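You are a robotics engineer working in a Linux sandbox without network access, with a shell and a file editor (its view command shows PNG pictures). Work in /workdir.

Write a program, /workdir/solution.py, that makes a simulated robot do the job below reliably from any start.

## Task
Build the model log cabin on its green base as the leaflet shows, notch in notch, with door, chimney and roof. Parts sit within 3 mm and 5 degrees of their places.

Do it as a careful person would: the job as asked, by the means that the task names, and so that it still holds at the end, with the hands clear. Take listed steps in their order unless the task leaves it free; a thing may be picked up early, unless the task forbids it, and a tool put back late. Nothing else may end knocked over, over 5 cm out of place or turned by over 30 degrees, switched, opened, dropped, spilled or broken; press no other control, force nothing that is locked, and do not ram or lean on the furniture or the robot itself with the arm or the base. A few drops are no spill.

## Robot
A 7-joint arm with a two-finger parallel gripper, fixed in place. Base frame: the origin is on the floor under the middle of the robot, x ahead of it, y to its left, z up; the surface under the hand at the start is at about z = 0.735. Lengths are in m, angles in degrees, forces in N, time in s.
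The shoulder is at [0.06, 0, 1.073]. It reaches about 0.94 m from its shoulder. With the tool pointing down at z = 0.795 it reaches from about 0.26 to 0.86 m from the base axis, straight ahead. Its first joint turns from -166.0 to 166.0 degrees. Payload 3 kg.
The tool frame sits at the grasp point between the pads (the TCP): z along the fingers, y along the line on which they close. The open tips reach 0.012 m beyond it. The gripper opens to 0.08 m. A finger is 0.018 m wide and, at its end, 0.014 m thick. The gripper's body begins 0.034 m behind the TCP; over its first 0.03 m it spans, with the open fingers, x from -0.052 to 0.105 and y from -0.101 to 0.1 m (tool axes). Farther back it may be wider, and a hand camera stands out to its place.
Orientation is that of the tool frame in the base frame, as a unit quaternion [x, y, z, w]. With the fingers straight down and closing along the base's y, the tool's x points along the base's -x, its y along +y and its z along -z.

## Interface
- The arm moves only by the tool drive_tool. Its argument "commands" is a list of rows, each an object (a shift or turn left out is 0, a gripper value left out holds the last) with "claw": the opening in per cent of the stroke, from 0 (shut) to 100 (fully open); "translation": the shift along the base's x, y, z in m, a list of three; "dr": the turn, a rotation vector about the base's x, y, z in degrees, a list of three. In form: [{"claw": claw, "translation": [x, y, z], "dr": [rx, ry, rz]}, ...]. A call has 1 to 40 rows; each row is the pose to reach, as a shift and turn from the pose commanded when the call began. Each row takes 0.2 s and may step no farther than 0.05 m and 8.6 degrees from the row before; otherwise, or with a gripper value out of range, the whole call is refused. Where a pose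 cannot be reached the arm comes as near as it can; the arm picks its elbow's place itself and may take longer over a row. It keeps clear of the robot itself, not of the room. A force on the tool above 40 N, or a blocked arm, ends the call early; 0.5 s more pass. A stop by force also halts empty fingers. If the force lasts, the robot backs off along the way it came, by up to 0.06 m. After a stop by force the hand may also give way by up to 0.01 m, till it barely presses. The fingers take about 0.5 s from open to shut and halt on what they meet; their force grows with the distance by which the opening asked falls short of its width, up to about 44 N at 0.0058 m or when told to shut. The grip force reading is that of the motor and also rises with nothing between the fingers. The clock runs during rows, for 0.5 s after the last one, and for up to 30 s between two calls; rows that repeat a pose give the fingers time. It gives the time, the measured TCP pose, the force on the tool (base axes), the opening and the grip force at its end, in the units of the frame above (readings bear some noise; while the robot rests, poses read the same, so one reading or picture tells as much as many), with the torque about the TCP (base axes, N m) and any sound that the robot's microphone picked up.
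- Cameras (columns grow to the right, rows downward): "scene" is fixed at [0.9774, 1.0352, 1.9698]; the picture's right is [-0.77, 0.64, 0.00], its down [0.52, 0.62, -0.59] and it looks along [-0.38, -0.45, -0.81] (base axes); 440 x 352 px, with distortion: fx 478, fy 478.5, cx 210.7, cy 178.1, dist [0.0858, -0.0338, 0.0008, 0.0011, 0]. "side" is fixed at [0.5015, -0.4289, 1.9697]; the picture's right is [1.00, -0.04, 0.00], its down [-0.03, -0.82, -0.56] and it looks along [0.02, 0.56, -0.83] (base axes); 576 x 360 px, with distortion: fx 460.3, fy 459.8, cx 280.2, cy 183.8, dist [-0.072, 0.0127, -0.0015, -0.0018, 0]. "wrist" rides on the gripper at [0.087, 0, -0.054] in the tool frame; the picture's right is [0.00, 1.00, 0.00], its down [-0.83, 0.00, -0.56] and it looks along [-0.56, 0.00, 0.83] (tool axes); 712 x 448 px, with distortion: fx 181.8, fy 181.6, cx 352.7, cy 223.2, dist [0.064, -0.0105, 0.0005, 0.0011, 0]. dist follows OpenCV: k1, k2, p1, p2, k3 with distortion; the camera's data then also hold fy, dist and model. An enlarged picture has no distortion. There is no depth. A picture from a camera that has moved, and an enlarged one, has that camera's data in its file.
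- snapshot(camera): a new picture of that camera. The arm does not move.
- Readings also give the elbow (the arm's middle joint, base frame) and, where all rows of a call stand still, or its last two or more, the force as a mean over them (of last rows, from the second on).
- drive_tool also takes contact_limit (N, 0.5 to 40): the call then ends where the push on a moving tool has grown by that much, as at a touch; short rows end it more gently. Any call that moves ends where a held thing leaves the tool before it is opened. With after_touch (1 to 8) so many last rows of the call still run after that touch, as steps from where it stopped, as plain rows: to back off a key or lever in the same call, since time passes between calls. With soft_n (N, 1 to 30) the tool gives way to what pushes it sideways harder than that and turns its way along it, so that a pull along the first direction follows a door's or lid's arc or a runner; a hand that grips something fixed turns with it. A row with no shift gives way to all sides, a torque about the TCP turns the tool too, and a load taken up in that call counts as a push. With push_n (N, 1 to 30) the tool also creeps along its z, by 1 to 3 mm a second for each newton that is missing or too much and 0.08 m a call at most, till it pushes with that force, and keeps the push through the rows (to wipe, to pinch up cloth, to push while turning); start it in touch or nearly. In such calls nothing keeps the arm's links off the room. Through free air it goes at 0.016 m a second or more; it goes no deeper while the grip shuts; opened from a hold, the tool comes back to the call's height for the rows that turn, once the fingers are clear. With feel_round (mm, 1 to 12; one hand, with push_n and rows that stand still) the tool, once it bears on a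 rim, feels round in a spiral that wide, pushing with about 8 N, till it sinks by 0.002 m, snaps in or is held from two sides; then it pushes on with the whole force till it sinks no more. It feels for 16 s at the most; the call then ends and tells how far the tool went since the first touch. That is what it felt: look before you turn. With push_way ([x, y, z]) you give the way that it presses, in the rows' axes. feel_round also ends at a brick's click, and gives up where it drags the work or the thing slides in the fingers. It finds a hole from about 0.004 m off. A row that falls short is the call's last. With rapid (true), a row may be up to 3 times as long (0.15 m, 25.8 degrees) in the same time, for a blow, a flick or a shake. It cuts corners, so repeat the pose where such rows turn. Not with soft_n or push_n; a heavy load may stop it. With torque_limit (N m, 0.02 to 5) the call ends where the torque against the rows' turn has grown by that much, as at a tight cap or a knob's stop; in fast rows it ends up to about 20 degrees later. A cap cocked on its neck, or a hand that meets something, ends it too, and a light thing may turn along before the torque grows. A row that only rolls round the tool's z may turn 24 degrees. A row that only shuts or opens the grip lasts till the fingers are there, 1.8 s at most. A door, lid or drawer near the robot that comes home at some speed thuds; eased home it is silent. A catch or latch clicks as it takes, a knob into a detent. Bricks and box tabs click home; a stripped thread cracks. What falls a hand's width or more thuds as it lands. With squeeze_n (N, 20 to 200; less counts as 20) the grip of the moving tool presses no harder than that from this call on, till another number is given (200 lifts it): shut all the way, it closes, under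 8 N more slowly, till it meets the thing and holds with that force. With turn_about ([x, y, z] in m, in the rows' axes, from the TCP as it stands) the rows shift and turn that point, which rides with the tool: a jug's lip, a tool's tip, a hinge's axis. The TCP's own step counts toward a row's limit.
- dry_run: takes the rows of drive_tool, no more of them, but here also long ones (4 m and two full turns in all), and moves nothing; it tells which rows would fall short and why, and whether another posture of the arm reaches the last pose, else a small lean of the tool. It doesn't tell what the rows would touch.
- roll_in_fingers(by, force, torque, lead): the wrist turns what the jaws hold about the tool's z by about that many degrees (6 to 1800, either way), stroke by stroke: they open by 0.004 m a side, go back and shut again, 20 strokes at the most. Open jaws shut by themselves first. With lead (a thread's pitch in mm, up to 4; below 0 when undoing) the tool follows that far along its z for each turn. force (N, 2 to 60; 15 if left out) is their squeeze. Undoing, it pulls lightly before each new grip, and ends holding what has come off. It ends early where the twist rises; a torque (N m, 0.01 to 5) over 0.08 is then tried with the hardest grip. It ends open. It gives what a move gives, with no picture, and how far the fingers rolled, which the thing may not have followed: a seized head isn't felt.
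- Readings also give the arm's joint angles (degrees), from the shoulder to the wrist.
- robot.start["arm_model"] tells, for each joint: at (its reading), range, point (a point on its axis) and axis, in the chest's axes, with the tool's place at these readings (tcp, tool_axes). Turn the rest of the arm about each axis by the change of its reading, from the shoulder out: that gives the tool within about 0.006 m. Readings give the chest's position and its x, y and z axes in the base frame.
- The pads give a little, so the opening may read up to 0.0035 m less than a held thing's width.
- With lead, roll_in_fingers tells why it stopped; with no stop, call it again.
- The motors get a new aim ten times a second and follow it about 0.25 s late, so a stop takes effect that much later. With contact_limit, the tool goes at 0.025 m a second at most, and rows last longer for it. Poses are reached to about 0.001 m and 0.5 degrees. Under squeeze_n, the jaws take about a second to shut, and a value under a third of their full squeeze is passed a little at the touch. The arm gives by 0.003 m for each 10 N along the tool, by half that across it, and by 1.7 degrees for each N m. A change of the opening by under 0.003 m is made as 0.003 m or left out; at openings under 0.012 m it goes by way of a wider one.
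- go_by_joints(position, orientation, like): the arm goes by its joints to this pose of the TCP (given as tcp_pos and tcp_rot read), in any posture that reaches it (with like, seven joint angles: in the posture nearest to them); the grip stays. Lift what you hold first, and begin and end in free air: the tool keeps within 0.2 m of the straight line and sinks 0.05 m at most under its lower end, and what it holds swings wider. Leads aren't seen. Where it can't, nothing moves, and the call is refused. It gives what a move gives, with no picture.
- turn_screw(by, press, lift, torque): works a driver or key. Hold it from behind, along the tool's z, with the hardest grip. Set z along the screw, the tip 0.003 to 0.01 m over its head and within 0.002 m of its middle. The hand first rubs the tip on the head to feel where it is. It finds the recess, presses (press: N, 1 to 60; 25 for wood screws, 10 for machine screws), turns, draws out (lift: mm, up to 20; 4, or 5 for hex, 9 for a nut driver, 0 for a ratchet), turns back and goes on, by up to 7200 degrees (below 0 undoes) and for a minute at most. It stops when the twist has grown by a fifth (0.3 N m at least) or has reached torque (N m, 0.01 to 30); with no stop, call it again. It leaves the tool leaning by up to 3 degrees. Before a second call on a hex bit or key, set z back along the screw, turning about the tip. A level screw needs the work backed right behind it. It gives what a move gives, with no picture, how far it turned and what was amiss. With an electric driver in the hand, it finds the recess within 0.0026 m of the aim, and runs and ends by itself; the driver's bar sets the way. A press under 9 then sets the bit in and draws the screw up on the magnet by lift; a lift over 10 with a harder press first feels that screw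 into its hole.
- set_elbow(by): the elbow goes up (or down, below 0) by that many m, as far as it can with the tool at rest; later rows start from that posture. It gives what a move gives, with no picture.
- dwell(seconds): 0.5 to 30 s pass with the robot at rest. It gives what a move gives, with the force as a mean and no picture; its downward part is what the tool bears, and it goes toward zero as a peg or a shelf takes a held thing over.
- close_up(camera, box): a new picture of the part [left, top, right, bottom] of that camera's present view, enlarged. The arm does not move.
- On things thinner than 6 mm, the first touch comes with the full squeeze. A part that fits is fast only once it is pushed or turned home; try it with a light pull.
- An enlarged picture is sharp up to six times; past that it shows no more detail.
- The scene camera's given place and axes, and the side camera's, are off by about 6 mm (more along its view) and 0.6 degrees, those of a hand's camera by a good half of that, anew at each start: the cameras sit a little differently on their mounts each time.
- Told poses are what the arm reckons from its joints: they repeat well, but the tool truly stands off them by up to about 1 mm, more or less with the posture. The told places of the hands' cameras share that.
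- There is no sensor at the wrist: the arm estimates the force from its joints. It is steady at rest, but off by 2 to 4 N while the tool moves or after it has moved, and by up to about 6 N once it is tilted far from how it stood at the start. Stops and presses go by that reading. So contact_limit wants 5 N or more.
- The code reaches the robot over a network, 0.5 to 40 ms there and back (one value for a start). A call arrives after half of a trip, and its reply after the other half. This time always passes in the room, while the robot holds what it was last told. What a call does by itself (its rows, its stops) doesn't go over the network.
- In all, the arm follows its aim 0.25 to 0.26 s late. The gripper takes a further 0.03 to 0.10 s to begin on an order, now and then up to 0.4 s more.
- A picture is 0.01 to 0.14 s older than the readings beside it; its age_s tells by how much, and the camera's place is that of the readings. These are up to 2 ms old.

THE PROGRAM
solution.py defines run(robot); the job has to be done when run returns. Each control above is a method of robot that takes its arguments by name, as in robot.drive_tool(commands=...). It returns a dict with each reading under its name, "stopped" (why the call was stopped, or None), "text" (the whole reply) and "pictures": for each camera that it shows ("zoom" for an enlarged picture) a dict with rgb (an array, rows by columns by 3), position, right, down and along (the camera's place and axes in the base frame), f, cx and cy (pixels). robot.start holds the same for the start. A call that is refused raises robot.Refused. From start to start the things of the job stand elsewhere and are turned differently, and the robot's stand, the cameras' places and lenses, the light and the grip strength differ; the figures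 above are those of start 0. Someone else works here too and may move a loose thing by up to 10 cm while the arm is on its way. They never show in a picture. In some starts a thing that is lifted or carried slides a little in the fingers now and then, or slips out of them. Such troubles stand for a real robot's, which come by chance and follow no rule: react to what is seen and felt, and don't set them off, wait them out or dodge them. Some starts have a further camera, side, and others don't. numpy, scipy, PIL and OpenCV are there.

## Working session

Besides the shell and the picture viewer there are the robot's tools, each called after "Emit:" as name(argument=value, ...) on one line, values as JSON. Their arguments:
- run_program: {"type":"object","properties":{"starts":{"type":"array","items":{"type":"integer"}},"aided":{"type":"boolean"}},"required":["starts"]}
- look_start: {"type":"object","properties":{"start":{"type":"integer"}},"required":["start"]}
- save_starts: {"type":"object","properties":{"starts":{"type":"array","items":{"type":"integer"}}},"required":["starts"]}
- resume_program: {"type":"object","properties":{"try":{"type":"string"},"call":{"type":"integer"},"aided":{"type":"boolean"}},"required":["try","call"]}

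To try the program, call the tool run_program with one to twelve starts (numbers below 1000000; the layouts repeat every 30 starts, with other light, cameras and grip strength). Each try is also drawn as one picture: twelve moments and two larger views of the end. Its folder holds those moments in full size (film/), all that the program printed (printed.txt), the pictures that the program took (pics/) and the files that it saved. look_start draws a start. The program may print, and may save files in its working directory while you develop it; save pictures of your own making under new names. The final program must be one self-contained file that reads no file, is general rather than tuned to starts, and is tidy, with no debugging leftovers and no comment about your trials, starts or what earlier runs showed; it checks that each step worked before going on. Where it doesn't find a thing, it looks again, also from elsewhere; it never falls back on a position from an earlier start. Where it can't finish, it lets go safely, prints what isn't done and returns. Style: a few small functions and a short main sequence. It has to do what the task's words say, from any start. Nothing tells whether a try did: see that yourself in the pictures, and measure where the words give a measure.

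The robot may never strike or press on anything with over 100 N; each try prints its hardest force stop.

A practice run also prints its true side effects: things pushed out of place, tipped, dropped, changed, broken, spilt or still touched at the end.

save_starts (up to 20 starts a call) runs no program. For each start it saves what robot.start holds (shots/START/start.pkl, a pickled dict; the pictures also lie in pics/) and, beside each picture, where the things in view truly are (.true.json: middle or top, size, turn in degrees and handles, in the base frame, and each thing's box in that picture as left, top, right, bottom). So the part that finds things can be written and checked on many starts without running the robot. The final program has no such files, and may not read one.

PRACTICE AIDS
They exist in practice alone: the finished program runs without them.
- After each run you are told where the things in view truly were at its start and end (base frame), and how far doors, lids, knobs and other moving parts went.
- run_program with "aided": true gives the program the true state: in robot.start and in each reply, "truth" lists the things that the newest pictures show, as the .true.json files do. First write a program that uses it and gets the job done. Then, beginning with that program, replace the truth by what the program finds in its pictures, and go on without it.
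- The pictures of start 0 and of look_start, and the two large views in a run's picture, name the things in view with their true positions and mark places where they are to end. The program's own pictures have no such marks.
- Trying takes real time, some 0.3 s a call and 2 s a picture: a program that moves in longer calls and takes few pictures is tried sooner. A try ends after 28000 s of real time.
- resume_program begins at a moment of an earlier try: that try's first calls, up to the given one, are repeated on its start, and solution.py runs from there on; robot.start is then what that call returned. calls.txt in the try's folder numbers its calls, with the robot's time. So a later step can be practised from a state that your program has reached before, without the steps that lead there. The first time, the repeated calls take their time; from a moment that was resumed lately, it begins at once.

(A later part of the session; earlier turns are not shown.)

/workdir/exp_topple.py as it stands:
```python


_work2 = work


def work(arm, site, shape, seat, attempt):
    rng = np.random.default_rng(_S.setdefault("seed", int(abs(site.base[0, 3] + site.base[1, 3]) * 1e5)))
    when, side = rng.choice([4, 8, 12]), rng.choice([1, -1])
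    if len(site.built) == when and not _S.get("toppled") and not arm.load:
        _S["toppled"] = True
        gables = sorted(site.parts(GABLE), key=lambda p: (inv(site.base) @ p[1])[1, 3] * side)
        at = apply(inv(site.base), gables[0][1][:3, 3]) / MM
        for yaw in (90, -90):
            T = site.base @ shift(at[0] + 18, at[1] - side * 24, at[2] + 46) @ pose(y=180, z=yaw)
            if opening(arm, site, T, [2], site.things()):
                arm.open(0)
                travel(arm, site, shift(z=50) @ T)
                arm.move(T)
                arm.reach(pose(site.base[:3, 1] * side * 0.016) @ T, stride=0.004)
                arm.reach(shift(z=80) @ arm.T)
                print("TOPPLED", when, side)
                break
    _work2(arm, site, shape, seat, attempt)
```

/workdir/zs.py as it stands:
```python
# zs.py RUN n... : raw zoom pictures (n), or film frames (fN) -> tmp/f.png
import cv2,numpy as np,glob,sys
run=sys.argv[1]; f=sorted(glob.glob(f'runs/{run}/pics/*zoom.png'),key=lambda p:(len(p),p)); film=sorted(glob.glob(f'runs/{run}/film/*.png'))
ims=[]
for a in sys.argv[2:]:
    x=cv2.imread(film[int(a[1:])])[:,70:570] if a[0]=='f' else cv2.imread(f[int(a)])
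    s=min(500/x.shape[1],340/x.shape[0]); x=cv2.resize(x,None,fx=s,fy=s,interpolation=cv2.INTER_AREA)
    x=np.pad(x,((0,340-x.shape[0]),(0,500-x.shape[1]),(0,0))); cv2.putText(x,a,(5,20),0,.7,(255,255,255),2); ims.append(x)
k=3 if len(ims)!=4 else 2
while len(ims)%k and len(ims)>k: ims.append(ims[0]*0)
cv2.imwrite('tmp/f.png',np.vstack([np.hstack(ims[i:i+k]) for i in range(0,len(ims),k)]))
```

```bash
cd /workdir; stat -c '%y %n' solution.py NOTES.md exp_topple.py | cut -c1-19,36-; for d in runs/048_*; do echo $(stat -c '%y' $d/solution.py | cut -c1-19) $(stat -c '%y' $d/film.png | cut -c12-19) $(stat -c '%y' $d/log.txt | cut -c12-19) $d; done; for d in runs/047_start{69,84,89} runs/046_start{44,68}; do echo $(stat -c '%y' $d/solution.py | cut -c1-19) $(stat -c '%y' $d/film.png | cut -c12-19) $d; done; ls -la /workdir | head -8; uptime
```

```text
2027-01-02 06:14:40 solution.py
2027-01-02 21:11:08 NOTES.md
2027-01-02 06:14:40 exp_topple.py
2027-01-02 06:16:09 00:00:00 06:56:58 runs/048_start121
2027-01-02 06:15:52 00:00:00 08:07:30 runs/048_start122
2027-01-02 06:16:10 00:00:00 06:45:23 runs/048_start123
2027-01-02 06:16:27 00:00:00 07:14:28 runs/048_start124
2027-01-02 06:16:27 00:00:00 08:28:19 runs/048_start127
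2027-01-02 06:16:29 00:00:00 08:34:56 runs/048_start130
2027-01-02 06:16:10 00:00:00 06:51:25 runs/048_start134
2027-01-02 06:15:52 00:00:00 06:44:33 runs/048_start137
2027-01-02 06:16:28 00:00:00 06:51:42 runs/048_start140
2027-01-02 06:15:53 00:00:00 07:59:27 runs/048_start145
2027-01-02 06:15:52 00:00:00 06:49:03 runs/048_start148
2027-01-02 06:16:10 00:00:00 06:45:57 runs/048_start149
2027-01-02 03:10:49 00:00:00 runs/047_start69
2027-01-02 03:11:06 00:00:00 runs/047_start84
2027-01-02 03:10:51 00:00:00 runs/047_start89
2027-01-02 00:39:05 00:00:00 runs/046_start44
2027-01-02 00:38:50 00:00:00 runs/046_start68
total 624
drwxr-xr-x   9 agent agent   4096 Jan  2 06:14 .
drwxr-xr-x  22 root  root    4096 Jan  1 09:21 ..
-rw-r--r--   1 agent agent   4241 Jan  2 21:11 NOTES.md
-rw-r--r--   1 agent agent   2421 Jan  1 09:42 devlib.py
-rw-r--r--   1 agent agent   3637 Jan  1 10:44 dims.py
-rw-r--r--   1 agent agent   1489 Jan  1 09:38 dv.py
-rw-r--r--   1 agent agent    283 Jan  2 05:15 e1.py
 21:11:20 up 1 day, 11:50,  0 users,  load average: 0.08, 0.02, 0.01
```

```bash
cd /workdir && printf 'def run(robot):\n    pass\n' > solution.py; python zs.py 048_start127 69 70 71 72
```

```text
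(no output)
```

Emit:
resume_program(try="048_start123", call=1, aided=true)

```text
start 123: the program ran to its end; ended at 2 s after 0 calls; force stops 0; side effects: none; picture: runs/049_start123/film.png
truly, at the start (base frame, m): model cabin base middle [0.528, 0.063, 0.759], turned -90.0 degrees; long toy log middle [0.358, 0.305, 0.756], turned -90.0 degrees; long toy log middle [0.408, 0.305, 0.756], turned -90.0 degrees; short toy log middle [0.358, -0.175, 0.756], turned -90.0 degrees; short toy log middle [0.408, -0.175, 0.756], turned -90.0 degrees; long toy log middle [0.458, 0.305, 0.756], turned -90.0 degrees; long toy log middle [0.508, 0.305, 0.756], turned -90.0 degrees; short toy log middle [0.458, -0.175, 0.756], turned -90.0 degrees; short toy log middle [0.508, -0.175, 0.756], turned -90.0 degrees; long toy log middle [0.558, 0.305, 0.756], turned -90.0 degrees; long toy log middle [0.608, 0.305, 0.756], turned -90.0 degrees; toy gable middle [0.558, -0.175, 0.775], turned -90.0 degrees; toy roof panel middle [0.374, 0.512, 0.752], turned 83.0 degrees; toy gable middle [0.608, -0.175, 0.775], turned -90.0 degrees; toy roof panel middle [0.426, -0.379, 0.753], turned 25.0 degrees; toy ridge pole middle [0.345, 0.097, 0.752], turned -139.0 degrees
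truly, at the end (base frame, m): model cabin base middle [0.528, 0.063, 0.759], turned -90.0 degrees; long toy log middle [0.358, 0.305, 0.756], turned -90.0 degrees; long toy log middle [0.408, 0.305, 0.756], turned -90.0 degrees; short toy log middle [0.358, -0.175, 0.756], turned -90.0 degrees; short toy log middle [0.408, -0.175, 0.756], turned -90.0 degrees; long toy log middle [0.458, 0.305, 0.756], turned -90.0 degrees; long toy log middle [0.508, 0.305, 0.756], turned -90.0 degrees; short toy log middle [0.458, -0.175, 0.756], turned -90.0 degrees; short toy log middle [0.508, -0.175, 0.756], turned -90.0 degrees; long toy log middle [0.558, 0.305, 0.756], turned -90.0 degrees; long toy log middle [0.608, 0.305, 0.756], turned -90.0 degrees; toy gable middle [0.558, -0.175, 0.775], turned -90.0 degrees; toy roof panel middle [0.374, 0.512, 0.752], turned 83.0 degrees; toy gable middle [0.608, -0.175, 0.775], turned -90.0 degrees; toy roof panel middle [0.426, -0.379, 0.753], turned 25.0 degrees; toy ridge pole middle [0.345, 0.097, 0.752], turned -139.0 degrees
```

View /workdir/tmp/f.png

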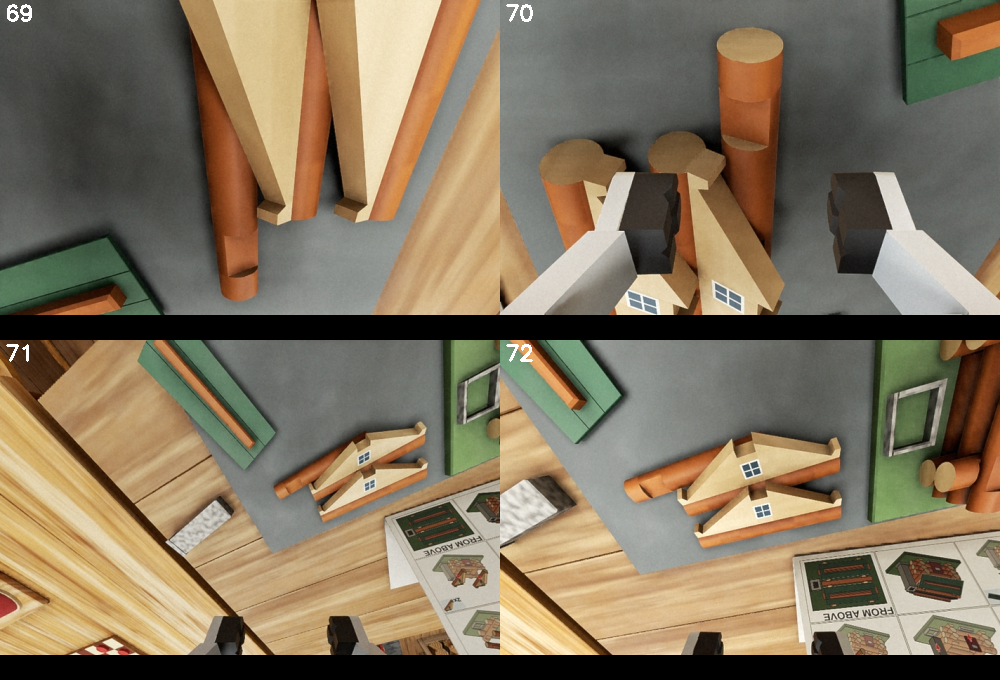

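```bash
cd /workdir && sh mk.sh && wc -l solution.py src/*.py && cat mk.sh && cat src/z_debug.py && cat src/a_geom.py src/b_kit.py
```

```text
  1728 solution.py
   204 src/a_geom.py
   112 src/b_kit.py
   245 src/c_view.py
   153 src/d_kin.py
   213 src/e_site.py
   257 src/f_plan.py
   445 src/g_job.py
    99 src/z_debug.py
  3456 total
cat /workdir/src/*.py > /workdir/solution.py


import pickle as _pickle
_S = {"n": 0, "log": [], "calls": 0, "snaps": []}
_np = np.set_printoptions(suppress=True, linewidth=200)
_KEY = {globals()[k]: k for k in "BASE MAT LEAFLET EASEL LONG SHORT RIDGE GABLE PANEL DOOR CHIMNEY".split()}


def _show(T):
    import warnings
    warnings.simplefilter("ignore")
    return np.r_[T[:3, 3] * 1e3, Rotation.from_matrix(T[:3, :3]).as_euler("xyz", degrees=True)].round(1)


def _say(*words):
    with open("log.txt", "a") as f:
        print(f"c{_S['calls']}", *words, file=f)


def log(tag, shape, score, T, view=None, extra=None, site=None):
    if site:
        _S["B"] = site.base
        for sc, part in site.sightings:
            if site.holds(part):
                _say("   ", NAMES[part[0]], round(sc, 2), _show(inv(site.base) @ part[1]))
    B = np.eye(4) if site or "B" not in _S else _S["B"]
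    _say(tag, NAMES.get(shape, ""), round(score, 2) if isinstance(score, float) else str(score)[:40], _show(inv(B) @ T),
         "" if extra is None else _show(extra), "" if view is None else f"pic{view.number}")
    if view is not None:
        _S["log"].append((tag, _KEY[shape], T, view.number, view.T))
        _pickle.dump(_S["log"], open("log.pkl", "wb"))


_init, _print, _work, _run = View.__init__, print, work, run


def print(*a, **k):
    if "file" not in k:
        _say(*a)
    _print(*a, **k)


def _counted(self, *a, **k):
    _init(self, *a, **k)
    self.number = _S["n"]
    _S["n"] += 1


View.__init__ = _counted


def work(arm, site, shape, seat, attempt):
    attempt or _S["snaps"].append(dict(calls=_S["calls"], what='make room', base=site.base, mount=arm.mount, eye=arm.eye, built=len(site.built),
                            lens={k: v for k, v in arm.lens.items() if k != "rgb"}, size=arm.lens["rgb"].shape,
                            start={k: arm.robot.start[k] for k in ("arm_model", "chest position") if k in arm.robot.start},
                            T=arm.T, joints=arm.joints, gap=arm.gap,
                            fixtures=[(_KEY[s], T) for s, T in site.fixtures],
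                            loose=[(sc, _KEY[p[0]], p[1]) for sc, p in site.sightings if site.holds(p)]))
    _pickle.dump(_S["snaps"], open("snaps.pkl", "wb"))
    _work(arm, site, shape, seat, attempt)


class _Robot:
    def __init__(self, robot):
        self._r, self.start, self.Refused = robot, robot.start, robot.Refused

    def __getattr__(self, name):
        def call(**k):
            _S["calls"] += 1
            try:
                reply = getattr(self._r, name)(**k)
            except self.Refused as e:
                _say("  ! refused", name, str(e)[:60], np.round(k.get("like", []), 0).tolist(), np.round(k.get("position", []), 3).tolist())
                raise
            if "joint angles" in reply and name != "close_up":
                with open("moves.txt", "a") as f:
                    _print(f"c{_S['calls']}", name[:5], reply["t"], reply["joint angles"], np.round(k.get("like", []), 0).tolist(),
                           reply["tcp_pos"], reply["contact_force"], reply["finger_gap"], file=f)
            if reply.get("stopped") or "sound" in reply["text"].lower():
                _say("  !", name, str(reply.get("stopped"))[:70], reply.get("contact_force"), reply.get("finger_gap"),
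                     [line[:80] for line in reply["text"].splitlines() if "sound" in line.lower()])
            return reply
        return call


def _restore(robot, snap):
    robot.start = dict(robot.start, **snap["start"], pictures={"wrist": dict(snap["lens"], rgb=np.zeros(snap["size"]))})
    arm = Arm(robot)
    arm.eye, arm.mount = snap["eye"], snap["mount"]
    site = Site(snap["base"])
    site.fixtures, site.built = [(globals()[k], pose((*T[:2, 3], site.floor), z=yaw_of(T))) for k, T in snap["fixtures"]], tuple(range(snap["built"]))
    for sc, k, T in snap["loose"]:
        site.note(sc, globals()[k], T)
    _S["B"], _S["calls"] = site.base, snap["calls"]
    return arm, site


def run(robot):
    _run(_Robot(robot))
"""Builds the model log cabin.

Every thing is known as a solid model. The hand camera finds the models by their edges and colours. Each part
is then gripped in a way that is free of collisions at both ends, measured in the hand over its place,
lowered by feel, let go and checked.
"""
import collections
import contextlib
import functools
import itertools

import cv2
import numpy as np
from scipy.spatial import ConvexHull, cKDTree
from scipy.spatial.transform import Rotation

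MM = 0.001
inv = np.linalg.inv
norm = np.linalg.norm


# ---------------------------------------------------------------- Poses and solids

def pose(at=(0, 0, 0), x=0.0, y=0.0, z=0.0):
    """A 4x4 pose: turned about x, then y, then z (degrees), and put at a point."""
    T = np.eye(4)
    T[:3, :3] = Rotation.from_euler("xyz", [x, y, z], degrees=True).as_matrix()
    T[:3, 3] = at
    return T


def shift(x=0.0, y=0.0, z=0.0):
    """A shift in mm, as a pose."""
    T = np.eye(4)
    T[:3, 3] = x * MM, y * MM, z * MM
    return T


def nudge(step):
    """The pose of a shift and a rotation vector (radians)."""
    T = np.eye(4)
    T[:3, :3] = cv2.Rodrigues(np.asarray(step[3:6], float))[0]
    T[:3, 3] = step[:3]
    return T


def turn(A, B):
    """The rotation vector (degrees, base axes) that leads from one pose to another."""
    return Rotation.from_matrix(B[:3, :3] @ A[:3, :3].T).as_rotvec(degrees=True)


def near(A, B, distance, angle):
    """Whether two poses agree within so many mm and degrees."""
    return norm((A - B)[:3, 3]) < distance * MM and norm(turn(A, B)) < angle


def straight(A, B, stride):
    """Poses on the straight way from A to B, at most a stride apart."""
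    step = np.r_[(B - A)[:3, 3], np.radians(turn(A, B))]
    count, pivot = int(max(norm(step[:3]) / stride, norm(step[3:]) / 0.1)) + 1, pose(A[:3, 3])
    return [pivot @ nudge(step * (k + 1) / count) @ inv(pivot) @ A for k in range(count)]


def apply(T, points):
    return points @ T[:3, :3].T + T[:3, 3]


def unit(v):
    return v / np.maximum(norm(v, axis=-1, keepdims=True), 1e-12)


def block(x, y, z):
    """The corners of a box given by its spans in mm."""
    return np.array(list(itertools.product(x, y, z))) * MM


def bevelled(x, y, z, width, height):
    """A box whose edges at the second z are bevelled."""
    narrow = [np.add(span, (width, -width)) for span in (x, y)]
    return np.vstack([block(x, y, (z[0], z[1] - height * np.sign(z[1] - z[0]))), block(*narrow, z[1:])])


def slab(outline, thickness):
    """An outline of (x, z) in mm, drawn out along y."""
    return np.array([(x, y, z) for x, z in outline for y in (-thickness / 2, thickness / 2)]) * MM


def rod(x, radius, z):
    """A round piece along x, cut flat to the span z."""
    lo, hi = np.arcsin(np.clip(np.array(z) / radius, -1, 1))
    angles = np.linspace(lo, hi, 1 + round((hi - lo) / np.pi * 12))
    return np.array([(end, side * radius * np.cos(a), radius * np.sin(a))
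                     for end in x for side in (-1, 1) for a in angles]) * MM


def notched(half, radius, notch, width, cut, rest=(-99, 99)):
    """A log along x with notches at +-notch, where only the span of z named by cut is left."""
    ends = [-half, -notch - width / 2, -notch + width / 2, notch - width / 2, notch + width / 2, half]
    return [rod(ends[i:i + 2], radius, cut if i % 2 else rest) for i in range(5)]


def moved(T, solids):
    return [apply(T, corners) for corners in solids]


def mirrored(*solids):
    """The solids and their copies half a turn about z."""
    return [*solids, *moved(pose(z=180), solids)]


class Shape:
    """A union of convex solids, given as lists of corner points under the names of their paints."""

    def __init__(self, **paints):
        self.paints, self.planes, samples, names = paints, [], [], []
        for name, solids in paints.items():
            hulls = [ConvexHull(corners) for corners in solids]
            planes = [np.unique(h.equations.round(7), axis=0) for h in hulls]
            samples.append(self.bare(np.vstack([self.edge_samples(h) for h in hulls]), planes))
            names += [name] * len(samples[-1])
            self.planes += planes
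        self.point, self.tangent, self.n1, self.n2 = np.vstack(samples).transpose(1, 0, 2)
        self.paint = np.array([list(PAINTS).index(name) for name in names])
        self.sharp = np.sum(self.n1 * self.n2, axis=1) < 0.9
        self.inner = self.point - 3 * MM * unit(self.n1 + self.n2)
        self.corners = np.vstack([corners for solids in paints.values() for corners in solids])
        self.low, self.high = self.corners.min(0), self.corners.max(0)
        self.middle, self.radius = (self.low + self.high) / 2, norm(self.high - self.low) / 2

    @staticmethod
    def edge_samples(hull):
        """Rows of (point, tangent, the two faces' normals) along the edges of a hull."""
        rows = []
        for i, (triangle, neighbours) in enumerate(zip(hull.simplices, hull.neighbors)):
            for k, j in enumerate(neighbours):
                n1, n2 = hull.equations[[i, j], :3]
                a, b = hull.points[np.delete(triangle, k)]
                if i < j and n1 @ n2 < 0.9999:
                    count = int(norm(b - a) / (2.5 * MM)) + 1
                    along = a + (b - a) * (np.arange(count)[:, None] + 0.5) / count
                    rows.append(np.stack(np.broadcast_arrays(along, unit(b - a), n1, n2), axis=1))
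        return np.vstack(rows)

    def bare(self, edges, planes):
        """The samples that are still edges, outer or inner ones, when the solids are joined."""
        point, _, n1, n2 = edges.transpose(1, 0, 2)
        out, side = 0.2 * MM * unit(n1 + n2), 0.2 * MM * unit(n1 - n2)
        first, second, both = (self.distance(point + probe, planes) > 0
                               for probe in (0.35 * out + side, 0.35 * out - side, 2 * out))
        edges[~first, 2] *= -1
        edges[~second, 3] *= -1
        return edges[first & second | (first ^ second) & ~both]

    def distance(self, points, planes=None):
        """About how far points (in the shape's frame) lie outside it; below 0 inside."""
        return np.min([(points @ p[:, :3].T + p[:, 3]).max(-1) for p in planes or self.planes], axis=0)

    def hides(self, points, eye):
        """Which points (in the shape's frame) it hides from the eye."""
        hidden = np.zeros(len(points), bool)
        for p in self.planes:
            outside = points @ p[:, :3].T + p[:, 3] + 0.15 * MM
            slope = (eye - points) @ p[:, :3].T + 1e-12
            cut = -outside / slope
            hidden |= np.where(slope < 0, cut, 0).max(1).clip(0) < np.where(slope > 0, cut, 1).min(1).clip(None, 1)
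        return hidden

    def outline(self, eye):
        """Indices of the edge samples that show from the eye (in the shape's frame)."""
        facing1, facing2 = (np.sum(n * (eye - self.point), axis=1) > 0 for n in (self.n1, self.n2))
        index = np.flatnonzero((facing1 ^ facing2) | (facing1 & self.sharp))
        return index[~self.hides(self.point[index], eye)]


def touches(a, A, b, B, margin):
    """Whether shape a at pose A comes within the margin of shape b at pose B."""
    middle = (A[:3, :3] @ a.middle + A[:3, 3] - B[:3, 3]) @ B[:3, :3]
    if (abs(middle - b.middle) > b.high - b.middle + a.radius + margin).any():
        return False
    for one, other, T in ((a, b, inv(B) @ A), (b, a, inv(A) @ B)):
        if (abs(apply(T, one.middle) - other.middle) - abs(T[:3, :3]) @ (one.high - one.middle) > other.high - other.middle + margin).any():
            return False
        points = apply(T, one.point)
        points = points[np.all((points > other.low - margin) & (points < other.high + margin), axis=1)]
        if len(points) and other.distance(points).min() < margin:
            return True
    return False


def resting(shape, T):
    """The shape turned as by T, with its middle over the origin and its lowest point at z = 0."""
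    return pose(-np.r_[apply(T, shape.middle)[:2], apply(T, shape.corners)[:, 2].min()]) @ T


# How well a Lab colour suits each paint: 0 or less not at all, 1 or more fully.
PAINTS = {
    "log": lambda L, a, b: np.minimum((a - 4) / 10, (b - 0.6 * a) / 6),
    "red": lambda L, a, b: np.minimum((a - 10) / 10, (1.3 * a - b) / 6),
    "green": lambda L, a, b: (-a - 3) / 6,
    "pale": lambda L, a, b: (b - 2) / 8,
    "grey": lambda L, a, b: (24 - np.hypot(a, b)) / 10,
    "paper": lambda L, a, b: (28 - np.hypot(a, b)) / 8,
    "any": lambda L, a, b: np.ones_like(a),
}


# ---------------------------------------------------------------- The kit (mm)

def socket(x, y, height):
    """A rim with a lead-in round an opening of the given half sizes."""
    def wall(inner, length):
        outline = [(0, 0), (4.3, 0), (4.3, height), (1.5, height), (0, height - 1.5)]
        return slab([(inner + u, z) for u, z in outline], 2 * length + 8.6)
    return mirrored(wall(x, y), apply(pose(z=90), wall(y, x)))


@functools.cache
def fingers(gap):
    """The fingers in the tool's frame, opened by that many mm."""
    g = gap / 2
    return Shape(any=mirrored(
        block((-9, 9), (g, g + 14), (-5.6, 12)), block((-10.5, 10.5), (g + 13, g + 26), (-34, -22)),
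        np.vstack([block((-9, 9), (g + 8, g + 15), [-5.6]), block((-10.5, 10.5), (g + 17, g + 26), [-22])])))


PALM = Shape(any=[np.vstack([block((-19, 19), (-101, 101), [-33]), block((-24, 24), (-106, 106), [-43]),
                             block((-34, 34), (-106, 106), (-75, -107))]),
                  block((-56, -29), (-17, 17), (-87, -42)), block((-48, 48), (-48, 48), (-170, -105))])
CAMERA = Shape(any=[block((70, 118), (-20, 20), (-90, -45)), block((30, 80), (-10, 10), (-107, -68))])
BASE = Shape(
    green=[bevelled((-105.3, 132.4), (-92, 92), (-18, 0), 1.6, 3.5)],
    log=mirrored(*moved(shift(x=60) @ pose(z=90), notched(75, 12, 45, 25.3, (0, 6), (0, 99)))),
    grey=moved(shift(y=-67.1), socket(20.5, 4.5, 10)) + moved(shift(x=107.2), socket(15.5, 18.5, 12)))
MAT = Shape(grey=[block((-438, 438), (-148, 148), (0, 9)), *moved(shift(-392.5, 101.5, 9), socket(20.5, 4.5, 10))])
APRON = Shape(any=[block((-441, 441), (-151, 151), (0, 9))])
TABLE_TOP = Shape(any=[block((-605, 605), (-200, 500), (-9, 200))])
LEAFLET = Shape(paper=moved(shift(z=9) @ pose(x=-30), [block((-210, 210), (0, 1), (0, 297))]))
EASEL = Shape(any=moved(pose(z=90), [slab([(-10, 0), (147, 272), (155, 272), (200, 0)], 430)]))
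LONG = Shape(log=notched(90, 12, 60, 25.4, (-6, 6)))
SHORT = Shape(log=notched(75, 12, 45, 25.4, (-6, 6)))
RIDGE = Shape(log=notched(85, 7.9, 60, 15.3, (-4.1, 4.1)))
GABLE = Shape(
    pale=notched(83, 11.8, 45, 25.4, (-6, 99)) + mirrored(
        slab([(8.6, 5), (75.3, 5), (75.3, 14.3), (8.6, 51.2)], 14.5), block((0, 8.6), (-7.25, 7.25), (5, 43.3)),
        slab([(75.3, 5), (83, 5), (83, 19.7), (77.8, 19.7), (75.3, 14.3)], 14.5)),
    any=[block((-9, 9), (-7.5, 7.5), (18.3, 36.6))])
GABLE.paint[(GABLE.point[:, 2] < 7 * MM) & (abs(GABLE.point[:, 0]) < 82.5 * MM)] = list(PAINTS).index("log")
PANEL = Shape(
    green=[block((-82.5, 82.5), (-35, 35), (0, 4.8))],
    log=[bevelled((-70, 70), (-6, 6), (4.8, 17.8), 2, 2)],
    any=mirrored(bevelled((41, 51), (-20, 20), (0, -6.2), 2.5, 3)))
DOOR = Shape(red=[block((-20, 20), (-4, 4), (0, 58))], any=[block((-10.3, 10.3), (-4.3, 4.3), (35.8, 50.2))])
CHIMNEY = Shape(grey=[block((-15, 15), (-18, 18), (0, 121.6)), block((-17, 17), (-20, 20), (121.6, 129))],
                any=[block((-9, 9), (-12, 12), (128, 129.2))])

NAMES = {LONG: "long log", SHORT: "short log", RIDGE: "ridge pole", GABLE: "gable", PANEL: "roof panel",
         DOOR: "door", CHIMNEY: "chimney"}
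LOGS = LONG, SHORT, RIDGE
UPRIGHT, CROSSWISE = np.eye(4), pose(z=90)
SURFACE, HIGH = 0.735, 0.37
TABLE = -27
COURSE = 12.3
HOVER, LIFT = 60, 40

# The leaflet's steps: each part with its seat, measured from the middle of the cabin on top of the base.
STEPS = [
    *[(LONG, shift(y=45 * side, z=course * COURSE)) if course % 2 else
      (SHORT, shift(x=60 * side, z=course * COURSE) @ CROSSWISE) for course in range(1, 6) for side in (1, -1)],
    (CHIMNEY, shift(x=107.2)), (DOOR, shift(y=-67.1)),
    *[(GABLE, shift(x=60 * side, z=6 * COURSE) @ CROSSWISE) for side in (1, -1)],
    (RIDGE, shift(z=6 * COURSE + 47.4)),
    *[(PANEL, pose(z=side) @ shift(y=-44.2, z=6 * COURSE + 31.5) @ pose(x=28.95)) for side in (180, 0)]]


@functools.cache
def cabin(steps):
    """The base with the parts of these steps, as one shape."""
    paints = collections.defaultdict(list)
    for shape, seat in [(BASE, UPRIGHT), *[STEPS[step] for step in steps]]:
        for name, solids in shape.paints.items():
            paints[name] += moved(seat, solids)
    return Shape(**paints)


def log_pinches(width, *offsets):
    return [(shift(x=x * side) @ pose(x=roll), width, x / 65)
            for x in offsets for side in (1, -1)[:1 + bool(x)] for roll in range(0, 180, 5)]


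def end_pinches(x):
    """Pinches of a log's end piece, with one finger in the notch."""
    return [(pose(x=roll) @ shift(x=x * side, z=11.7) @ CROSSWISE, 17.3, 3) for side in (1, -1) for roll in (0, 180)]


# Where each part can be pinched: the middle between the pads, with y as the line of closing, the width
# and how unsure the hold is.
PINCHES = {
    LONG: log_pinches(23, 0, 18, 36.6, 46, 75, 83) + end_pinches(81.35),
    SHORT: log_pinches(23, 0, 20, 31, 68) + end_pinches(66.35),
    RIDGE: log_pinches(15, 0, 20, 38, 50, 79),
    GABLE: [(shift(x=x, z=31 - abs(x) / 6), 14.5, abs(x) / 65) for x in (0, 20, -20, 36, -36, 46, -46)]
    + [(shift(x * side, y, top / 2 - 5.9) @ pose(x=90), top + 11.8, 1 + x / 130 + abs(y) / 6)
       for x, top in ((8.6, 51.2), (78, 19.7)) for side in (1, -1) for y in (0, 3, -3)],
    PANEL: [(shift(x=x, z=15), 12, abs(x) / 65) for x in (0, 25, -25, 50, -50)],
    DOOR: [(shift(y=y, z=48) @ CROSSWISE, 40, abs(y) / 65) for y in (0, 4, -4, 9.5, -9.5)]
    + [(shift(x=x, z=48), 8, 1) for x in (10, -10)],
    CHIMNEY: [(shift(z=z) @ way, width, (105 - z) / 65)
              for z in (105, 65) for way, width in ((UPRIGHT, 36), (CROSSWISE, 30))]}

# How far the tool may lean from upright to take or set a part, in degrees.
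LEANS = {shape: 42 if shape in LOGS else 62 for shape in NAMES} | {GABLE: 92}

# The ways in which parts can rest on the table, the best to set them down in first.
RESTS = {shape: [UPRIGHT] for shape in NAMES} | {
    DOOR: [UPRIGHT, pose(x=90), pose(y=90)], CHIMNEY: [UPRIGHT, pose(x=90), pose(y=90)],
    GABLE: [pose(y=90), pose(x=96), UPRIGHT]}
```

```bash
cd /workdir && cat src/c_view.py src/d_kin.py
```

```text
# ---------------------------------------------------------------- Seeing

def edge_tensor(lab):
    """For each pixel the squared colour gradient, as a vector of twice its angle."""
    gx, gy = (cv2.Scharr(lab, cv2.CV_32F, dx, 1 - dx) / 32 for dx in (1, 0))
    return np.dstack([(gx * gx - gy * gy).sum(2), 2 * (gx * gy).sum(2)])


def paint_fits(lab):
    return np.clip([suits(*np.moveaxis(lab, -1, 0)) for suits in PAINTS.values()], 0, 1)


def sample(image, pixels):
    pixels = pixels.astype(np.float32)
    return cv2.remap(image, pixels[..., 0], pixels[..., 1], cv2.INTER_CUBIC, borderMode=cv2.BORDER_REPLICATE)


def camera_pose(picture):
    T = np.eye(4)
    T[:3] = np.column_stack([picture[key] for key in ("right", "down", "along", "position")])
    return T


class View:
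    """An enlarged (so undistorted) picture, with its camera's pose and the things that hide others in it."""

    def __init__(self, picture, mount=np.eye(4), screens=()):
        self.f, self.centre = picture["f"], np.array([picture["cx"], picture["cy"]])
        self.T, self.screens = camera_pose(picture) @ mount, list(screens)
        self.lab = cv2.cvtColor(cv2.GaussianBlur(np.float32(picture["rgb"]) / 255, (0, 0), 0.9), cv2.COLOR_RGB2Lab)
        self.tensor = edge_tensor(self.lab)

    def project(self, points):
        """Pixels and depths of points."""
        local = (points - self.T[:3, 3]) @ self.T[:3, :3]
        depth = np.maximum(local[..., 2:], 1e-3)
        return self.centre + self.f * local[..., :2] / depth, depth[..., 0]

    def holds(self, points):
        pixels = self.project(points)[0]
        return np.all((pixels > 3) & (pixels < np.array(self.lab.shape[1::-1]) - 4), axis=-1)

    def grain(self, T):
        """The size of a pixel at a pose."""
        return self.project(T[:3, 3])[1] / self.f

    def visible(self, shape, T, others=()):
        """Indices of the shape's edge samples that this view would show if it stood at T."""
        index = shape.outline(apply(inv(T), self.T[:3, 3]))
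        index = index[self.holds(apply(T, shape.point[index]))]
        for screen, at in [*self.screens, *others]:
            back = inv(at)
            index = index[~screen.hides(apply(back @ T, shape.point[index]), apply(back, self.T[:3, 3]))]
        return index

    def unexplained(self, things):
        """An image that is 0 along the edges which these things show, and 1 elsewhere."""
        image = np.ones(self.lab.shape[:2], np.float32)
        for shape, T in things:
            index = self.visible(shape, T, things)
            dashes = shape.point[index, None] + 1.3 * MM * shape.tangent[index, None] * np.array([[-1], [1]])
            cv2.polylines(image, np.int32(self.project(apply(T, dashes))[0]), False, 0, int(3 * MM / self.grain(T)) + 1)
        return image

    def edges_near(self, points, tangents, reach):
        """Searches across model edges. Gives each one's direction of search in space, and the
        offsets (m) and strengths (0 to 1) of the picture's edges that run alike."""
        pixels, depth = self.project(points)
        along = unit(self.project(points + MM * tangents)[0] - pixels)
        normal = np.column_stack([-along[:, 1], along[:, 0]])
        count = int(min(reach * self.f / np.median(depth), 80)) + 4
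        steps = np.arange(-count, count + 1)
        found = sample(self.tensor, pixels[:, None] + steps[:, None] * normal[:, None])
        nx, ny = normal.T[..., None]
        energy = found[..., 0] * (nx * nx - ny * ny) + found[..., 1] * 2 * nx * ny
        profile = np.sqrt(np.maximum(3 * energy - 2 * norm(found, axis=2), 0))
        before, peak, after = profile[:, :-2], profile[:, 1:-1], profile[:, 2:]
        strength = np.where((peak > before) & (peak >= after), peak ** 2 / (peak ** 2 + 1.5 ** 2), 0)
        offset = steps[1:-1] + np.clip((after - before) / np.maximum(2 * (2 * peak - before - after), 1e-6), -1, 1)
        best = np.argsort(-strength, axis=1)[:, :6]
        slant = -np.sum(normal * (pixels - self.centre), axis=1) / self.f
        across = np.column_stack([normal, slant]) @ self.T[:3, :3].T
        size = norm(across, axis=1, keepdims=True)
        offset = np.take_along_axis(offset, best, 1) * depth[:, None] / self.f / size
        return across / size, offset, np.take_along_axis(strength, best, 1)

    def support(self, shape, T, index):
        """How well the picture bears out each of these edge samples, from 0 to 1."""
        blur = max(0.35 * MM, self.grain(T))
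        _, offset, strength = self.edges_near(apply(T, shape.point[index]), shape.tangent[index] @ T[:3, :3].T, 3 * blur)
        return np.max(strength * np.exp(-0.5 * (offset / blur) ** 2), axis=1)


def levers(T, points, directions):
    """How far points go along their directions for a small step of the frame T."""
    directions = directions @ T[:3, :3]
    return np.hstack([directions, np.cross(apply(inv(T), points), directions)])


def best_step(rows, blur, slack, so_far):
    """The step that lays edge samples on the picture edges near them. rows: (levers, offsets, strengths)
    for each view. slack: how freely each of the step's values may go beyond the steps so far."""
    jacobian, offset, strength = (np.vstack(column) for column in zip(*rows))
    hold, step = np.diag((2 * blur / np.array(slack)) ** 2), np.zeros(len(slack))
    for _ in range(8):
        miss = offset - (jacobian @ step)[:, None]
        weight = strength * np.exp(-0.5 * (miss / blur) ** 2)
        weight /= weight.sum(1, keepdims=True) + 0.15
        step += np.linalg.solve((jacobian.T * weight.sum(1)) @ jacobian + hold,
                                jacobian.T @ (weight * miss).sum(1) - hold @ (so_far + step))
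    return step


def blurs(doubt, grain):
    """Ever finer tolerances, from the doubt about a pose down to a pixel."""
    return np.geomspace(doubt, grain, 2 + max(0, round(np.log2(doubt / grain))))


# How freely a fit may shift along and turn about the base's axes.
FREE = (0.02, 0.02, 0.02, 0.5, 0.5, 0.5)
LYING = (0.02, 0.02, 0.0005, 0.1, 0.1, 0.5)
STEADY = (0.02, 0.02, 0.002, 1e-4, 1e-4, 0.1)
LEVEL = (0.05, 0.05, 1e-6, 1e-6, 1e-6, 0.5)


def fit(shape, T, views, doubt=4 * MM, others=(), slack=FREE):
    """Moves a shape from about T till its edges lie on those in the pictures."""
    total, pivot = np.zeros(6), pose(apply(T, shape.middle))
    shown = [(view, index) for view in views if len(index := view.visible(shape, T, others))]
    for blur in blurs(doubt, max(0.25 * MM, np.mean([view.grain(T) for view in views]))) if shown else ():
        rows = []
        for view, index in shown:
            points = apply(T, shape.point[index])
            across, *edges = view.edges_near(points, shape.tangent[index] @ T[:3, :3].T, 2.5 * blur)
            rows.append((levers(pivot, points, across), *edges))
        step = best_step(rows, blur, slack, total)
        T, total = pivot @ nudge(step) @ inv(pivot) @ T, total + step
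    return T


def fit_roll(log, T, view, rolls):
    """Turns a log about its axis, by one of the rolls, till the creases in its notches lie on edges in the picture."""
    def merit(roll):
        index = view.visible(log, T @ pose(x=roll))
        index = index[abs(log.tangent[index, 0]) < 0.5]
        if len(index) < 10:
            return 0
        found, crease = view.support(log, T @ pose(x=roll), index), abs(log.tangent[index, 1]) > 0.999
        return found[crease].sum() / (crease.sum() + 10) + found.mean() - min(abs(roll), 20) / 400
    return T @ pose(x=max(rolls, key=merit))


def balance(tangents):
    """Weights that let the few edges across a thing count about as much as the many along it."""
    weights = np.sum((tangents @ tangents.T) ** 8, axis=1) ** -0.7
    return weights / weights.sum()


def likeness(shape, T, views, others=()):
    """How well the pictures bear out the edges and paints of a shape at T, from 0 to 1."""
    total, count = 0.0, 20
    for view in views:
        index = view.visible(shape, T, others)
        if len(index) > 10:
            edges = balance(shape.tangent[index]) @ view.support(shape, T, index)
            inset = np.clip(view.grain(T) / MM, 0.4, 1) * (shape.inner - shape.point)[index]
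            colours = paint_fits(sample(view.lab, view.project(apply(T, shape.point[index] + inset))[0][None])[0])
            total += len(index) * edges * colours[shape.paint[index], np.arange(len(index))].mean()
            count += len(index)
    return total / count


def search(view, ground, half, wanted, known=()):
    """Slides the outlines of shapes over the picture, rectified to a patch of ground with these half sizes.
    wanted: (shape, its poses at the patch's origin, how many to find). The edges of known things don't count.
    Gives (score, shape, pose) for each find."""
    cell, unexplained = 2.5 * MM, view.unexplained(known)
    rim = int(max(norm(apply(T, shape.corners)[:, :2], axis=1).max() for shape, poses, _ in wanted for T in poses) / cell) + 2
    nx, ny = (int(h / cell) for h in half)
    xs, ys = (np.arange(-2 * (n + rim), 2 * (n + rim)) * cell / 2 - cell / 4 for n in (nx, ny))

    @functools.cache
    def level(height):
        points = apply(ground, np.dstack([*np.meshgrid(xs, ys), np.full((len(ys), len(xs)), height * MM)]))
        lab, counts = (sample(image, view.project(points)[0]) for image in (view.lab, unexplained))
        tensor = edge_tensor(lab) * (counts[..., None] > 0.5)
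        tensor = cv2.GaussianBlur(tensor / (norm(tensor, axis=2, keepdims=True) + 3 ** 2), (0, 0), 1.5)
        inside = view.holds(points)
        return [cv2.resize(m * inside, None, fx=0.5, fy=0.5, interpolation=cv2.INTER_AREA)
                for m in (tensor[..., 0], tensor[..., 1], *paint_fits(lab))]

    def window(point, channel):
        i, j = np.round(point[:2] / cell).astype(int) + rim
        return level(6 * round(point[2] / (6 * MM)))[channel][j:j + 2 * ny, i:i + 2 * nx]

    found = []
    for shape, poses, count in wanted:
        best, which = np.zeros((2, 2 * ny, 2 * nx), np.float32)
        for k, T in enumerate(poses):
            index, weights = plan_outline(shape, tuple(T[2, :3].round(3)))
            tangents = shape.tangent[index] @ T[:3, :3].T
            angles = 2 * np.arctan2(tangents[:, 1], tangents[:, 0])
            edges, colours = np.zeros((2, *best.shape), np.float32)
            for point, angle, weight in zip(apply(T, shape.point[index]), angles, weights):
                cv2.scaleAdd(window(point, 0), -weight * np.cos(angle), edges, edges)
                cv2.scaleAdd(window(point, 1), -weight * np.sin(angle), edges, edges)
            for point, paint in zip(apply(T, shape.inner[index[::3]]), shape.paint[index[::3]]):
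                colours += window(point, 2 + paint)
            score = edges * (colours / len(index[::3])) ** 2
            which[score > best] = k
            np.maximum(best, score, out=best)
        peaks = np.argwhere((best == cv2.dilate(best, np.ones((15, 15)))) & (best > 0.05))
        for j, i in sorted(peaks, key=lambda peak: -best[tuple(peak)])[:count]:
            found.append((best[j, i], shape, ground @ pose(((i - nx) * cell, (j - ny) * cell, 0)) @ poses[int(which[j, i])]))
    return found


@functools.cache
def plan_outline(shape, up):
    """Some sixty edge samples that show when a shape is seen from far above, and their weights."""
    index = shape.outline(10 * np.array(up) + 0.01)
    index = index[(abs(shape.tangent[index] @ up) < 0.7) & (shape.point[index] @ up < 0.135)]
    index = np.random.default_rng(0).permutation(index)[:90]
    flat = shape.tangent[index] - np.outer(shape.tangent[index] @ up, up)
    return index, balance(unit(flat))


def calibrate(base, views):
    """Finds how the hand camera truly sits on its mount, from views of the base with the hand turned
    different ways. Gives the correction and the base's pose. Both keep the error in the base's height."""
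    total, mount = np.zeros(12), np.eye(4)
    for blur in [6 * MM, *blurs(6 * MM, 0.4 * MM)]:
        rows = []
        for view in views:
            index = view.visible(BASE, base)
            points = apply(base, BASE.point[index])
            across, *edges = view.edges_near(points, BASE.tangent[index] @ base[:3, :3].T, 2.5 * blur)
            rows.append((np.hstack([levers(base, points, across), -levers(view.T, points, across)]), *edges))
        step = best_step(rows, blur, (0.05, 0.05, 1e-6, 1e-4, 1e-4, 0.5, 0.005, 0.005, 0.005, 0.02, 0.02, 0.02), total)
        base, mount, total = base @ nudge(step[:6]), mount @ nudge(step[6:]), total + step
        for view in views:
            view.T = view.T @ nudge(step[6:])
    return mount, base


# ---------------------------------------------------------------- Moving

class Trouble(Exception):
    """A step did not work as planned. The place, if there is one, is worth a look."""

    def __init__(self, text, place=None):
        super().__init__(text)
        self.place = place


class Kinematics:
    """The arm's joints as the robot describes them at the start."""

    def __init__(self, start):
        model = start["arm_model"]
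        self.zero, self.limits = np.radians(model["at"]), np.radians(model["range"]) + [0.06, -0.06]
        self.limits[3] = 0.6, self.limits[3, 1] + 0.04
        self.points = np.array(model["point"]) + start["chest position"]
        self.axes = unit(np.array(model["axis"]))
        self.tool = pose(np.array(model["tcp"]) + start["chest position"])
        self.tool[:3, :3] = Rotation.from_matrix(np.transpose(model["tool_axes"])).as_matrix()
        self.shoulder = self.points[0]
        self.span = norm(np.diff(self.points[[1, 3, 4]], axis=0), axis=1).sum() + 0.088

    def forward(self, joints):
        """The tool's pose, and a point on and the direction of each joint's axis."""
        T, points, axes = np.eye(4), [], []
        for point, axis, angle in zip(self.points, self.axes, joints - self.zero):
            points.append(apply(T, point))
            axes.append(T[:3, :3] @ axis)
            T[:3, :3] = T[:3, :3] @ cv2.Rodrigues(axis * angle)[0]
            T[:3, 3] += points[-1] - apply(T, point)
        return T @ self.tool, np.array(points), np.array(axes)

    def bearings(self, T):
        """About where the first and the last joint stand for tool poses."""
        heading = np.arctan2(T[..., 1, 3] - self.shoulder[1], T[..., 0, 3] - self.shoulder[0])
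        lowest = self.limits[6].mean() - np.pi
        return heading, (heading - np.arctan2(-T[..., 0, 1], T[..., 1, 1]) - lowest) % (2 * np.pi) + lowest

    def solve(self, goal, joints=None):
        """Joint angles with the elbow up (or near those given) that put the tool at a pose, or None."""
        if joints is None:
            heading, twist = self.bearings(goal)
            joints = np.array([heading, 0.4, 0, 1.9, 0, 0.8, twist])
        for count in range(30):
            T, points, axes = self.forward(joints)
            miss = np.r_[goal[:3, 3] - T[:3, 3], 0.3 * cv2.Rodrigues(goal[:3, :3] @ T[:3, :3].T)[0][:, 0]]
            if norm(miss) < 0.3 * MM and count > 3:
                return joints
            J = np.hstack([np.cross(axes, T[:3, 3] - points), 0.3 * axes]).T
            back = J.T @ inv(J @ J.T + 1e-5 * np.eye(6))
            ease = -joints * [0, 0, 0.5, 0, 0.1, 0, 0] * (count < 12)
            step = back @ (miss - J @ ease) + ease
            joints = np.clip(joints + step / max(1, abs(step).max() / 0.4), *self.limits.T)
        return None


class Arm(Kinematics):
    """The robot's controls, with the last readings."""

    def __init__(self, robot):
        super().__init__(robot.start)
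        self.robot, self.mount, self.load, self.width, self.empty = robot, np.eye(4), None, 0, 0
        self.read(robot.start)
        self.lens = robot.start["pictures"]["wrist"]
        self.eye = inv(self.T) @ camera_pose(self.lens)

    def read(self, reply):
        self.T = pose(reply["tcp_pos"])
        self.T[:3, :3] = Rotation.from_quat(reply["tcp_rot"]).as_matrix()
        self.joints, self.gap = np.radians(reply["joint angles"]), reply["finger_gap"] / MM
        return reply["stopped"]

    def call(self, control, **arguments):
        """Runs a control. Gives the reason if it was stopped."""
        try:
            stopped = self.read(control(**arguments))
        except self.robot.Refused as refusal:
            raise Trouble(f"the robot refused a move: {refusal}") from None
        if self.load and (self.gap < self.empty or "left the tool" in (stopped or "")):
            shape, self.load = self.load[0], None
            raise Trouble(f"the {NAMES[shape]} slipped out of the fingers")
        return stopped

    def drive(self, poses, **options):
        """Goes through poses, one in each row, and rests at the last. Gives the reason if it was stopped."""
        rows = [{"translation": (T - self.T)[:3, 3].tolist(), "dr": turn(self.T, T).tolist()} for T in [*poses, poses[-1]]]
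        return self.call(self.robot.drive_tool, commands=rows, **options)

    def reach(self, goal, stride=0.03, **options):
        """Goes straight toward a pose. Gives the reason if it was stopped."""
        return self.drive(straight(self.T, goal, stride), **options)

    def move(self, goal, **options):
        """Goes straight to a pose."""
        for _ in range(2):
            if stopped := self.reach(goal, **options):
                raise Trouble(stopped)
            if near(self.T, goal, 3, 2):
                return
        raise Trouble("the arm fell short")

    def glide(self, joints):
        """Goes slowly along the way that the joints would take, so that a part that drops does not roll far.
        Gives whether it arrived. It does not set out where the elbow has to change its place."""
        def way(count):
            return [self.forward(q)[0] for q in np.linspace(self.joints, joints, count + 1)]

        rows = sum(max(norm((b - a)[:3, 3]) / 0.011, norm(turn(a, b)) / 4) for a, b in itertools.pairwise(way(20)))
        if rows > 60 or abs(self.joints - joints)[2] > 0.5:
            return False
        if stopped := self.drive(way(min(int(rows) + 1, 39))[1:]):
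            raise Trouble(stopped)
        return near(self.T, self.forward(joints)[0], 5, 3)

    def swing(self, joints):
        """Goes by the joints."""
        goal = self.forward(joints)[0]
        stopped = self.call(self.robot.go_by_joints, position=goal[:3, 3].tolist(), like=np.degrees(joints).tolist(),
                            orientation=Rotation.from_matrix(goal[:3, :3]).as_quat().tolist())
        if stopped:
            raise Trouble(stopped)

    def open(self, gap):
        """Drives the fingers to a gap in mm."""
        if abs(gap - self.gap) > 1:
            self.call(self.robot.drive_tool, commands=[{"claw": min(gap / 0.8, 100)}])

    def grip(self, shape, held, width):
        """Shuts the fingers on a part of that width; on a log only just, so that they don't shoot it off if it slips."""
        self.open(width - 2.5 if shape in LOGS else 0)
        self.empty = width - (1.8 if shape in LOGS else 4)
        if not self.empty < self.gap < width + 3:
            raise Trouble(f"the fingers missed the {NAMES[shape]}")
        self.load, self.width = (shape, held), width

    def release(self, gap):
        self.load = None
        self.open(gap)

    def look(self, points):
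        """An enlarged view of the points, from the hand."""
        lens = self.lens
        local = apply(inv(self.T @ self.eye @ self.mount), points)
        flat = np.clip(local[:, :2] / np.maximum(local[:, 2:], 0.01), -1.8, 1.8)
        pixels = flat * lens["f"] * (1 + lens["dist"][0] * np.sum(flat ** 2, axis=1, keepdims=True))
        pixels, size = pixels + (lens["cx"], lens["cy"]), np.array(lens["rgb"].shape[1::-1])
        box = np.r_[np.clip(pixels.min(0) - 12, 0, size - 40), np.clip(pixels.max(0) + 12, 39, size - 1)]
        picture = self.robot.close_up(camera="wrist", box=box.astype(int).tolist())["pictures"]["zoom"]
        return View(picture, self.mount, [(fingers(round(self.gap)), self.T), (PALM, self.T @ shift(z=-2))])
```

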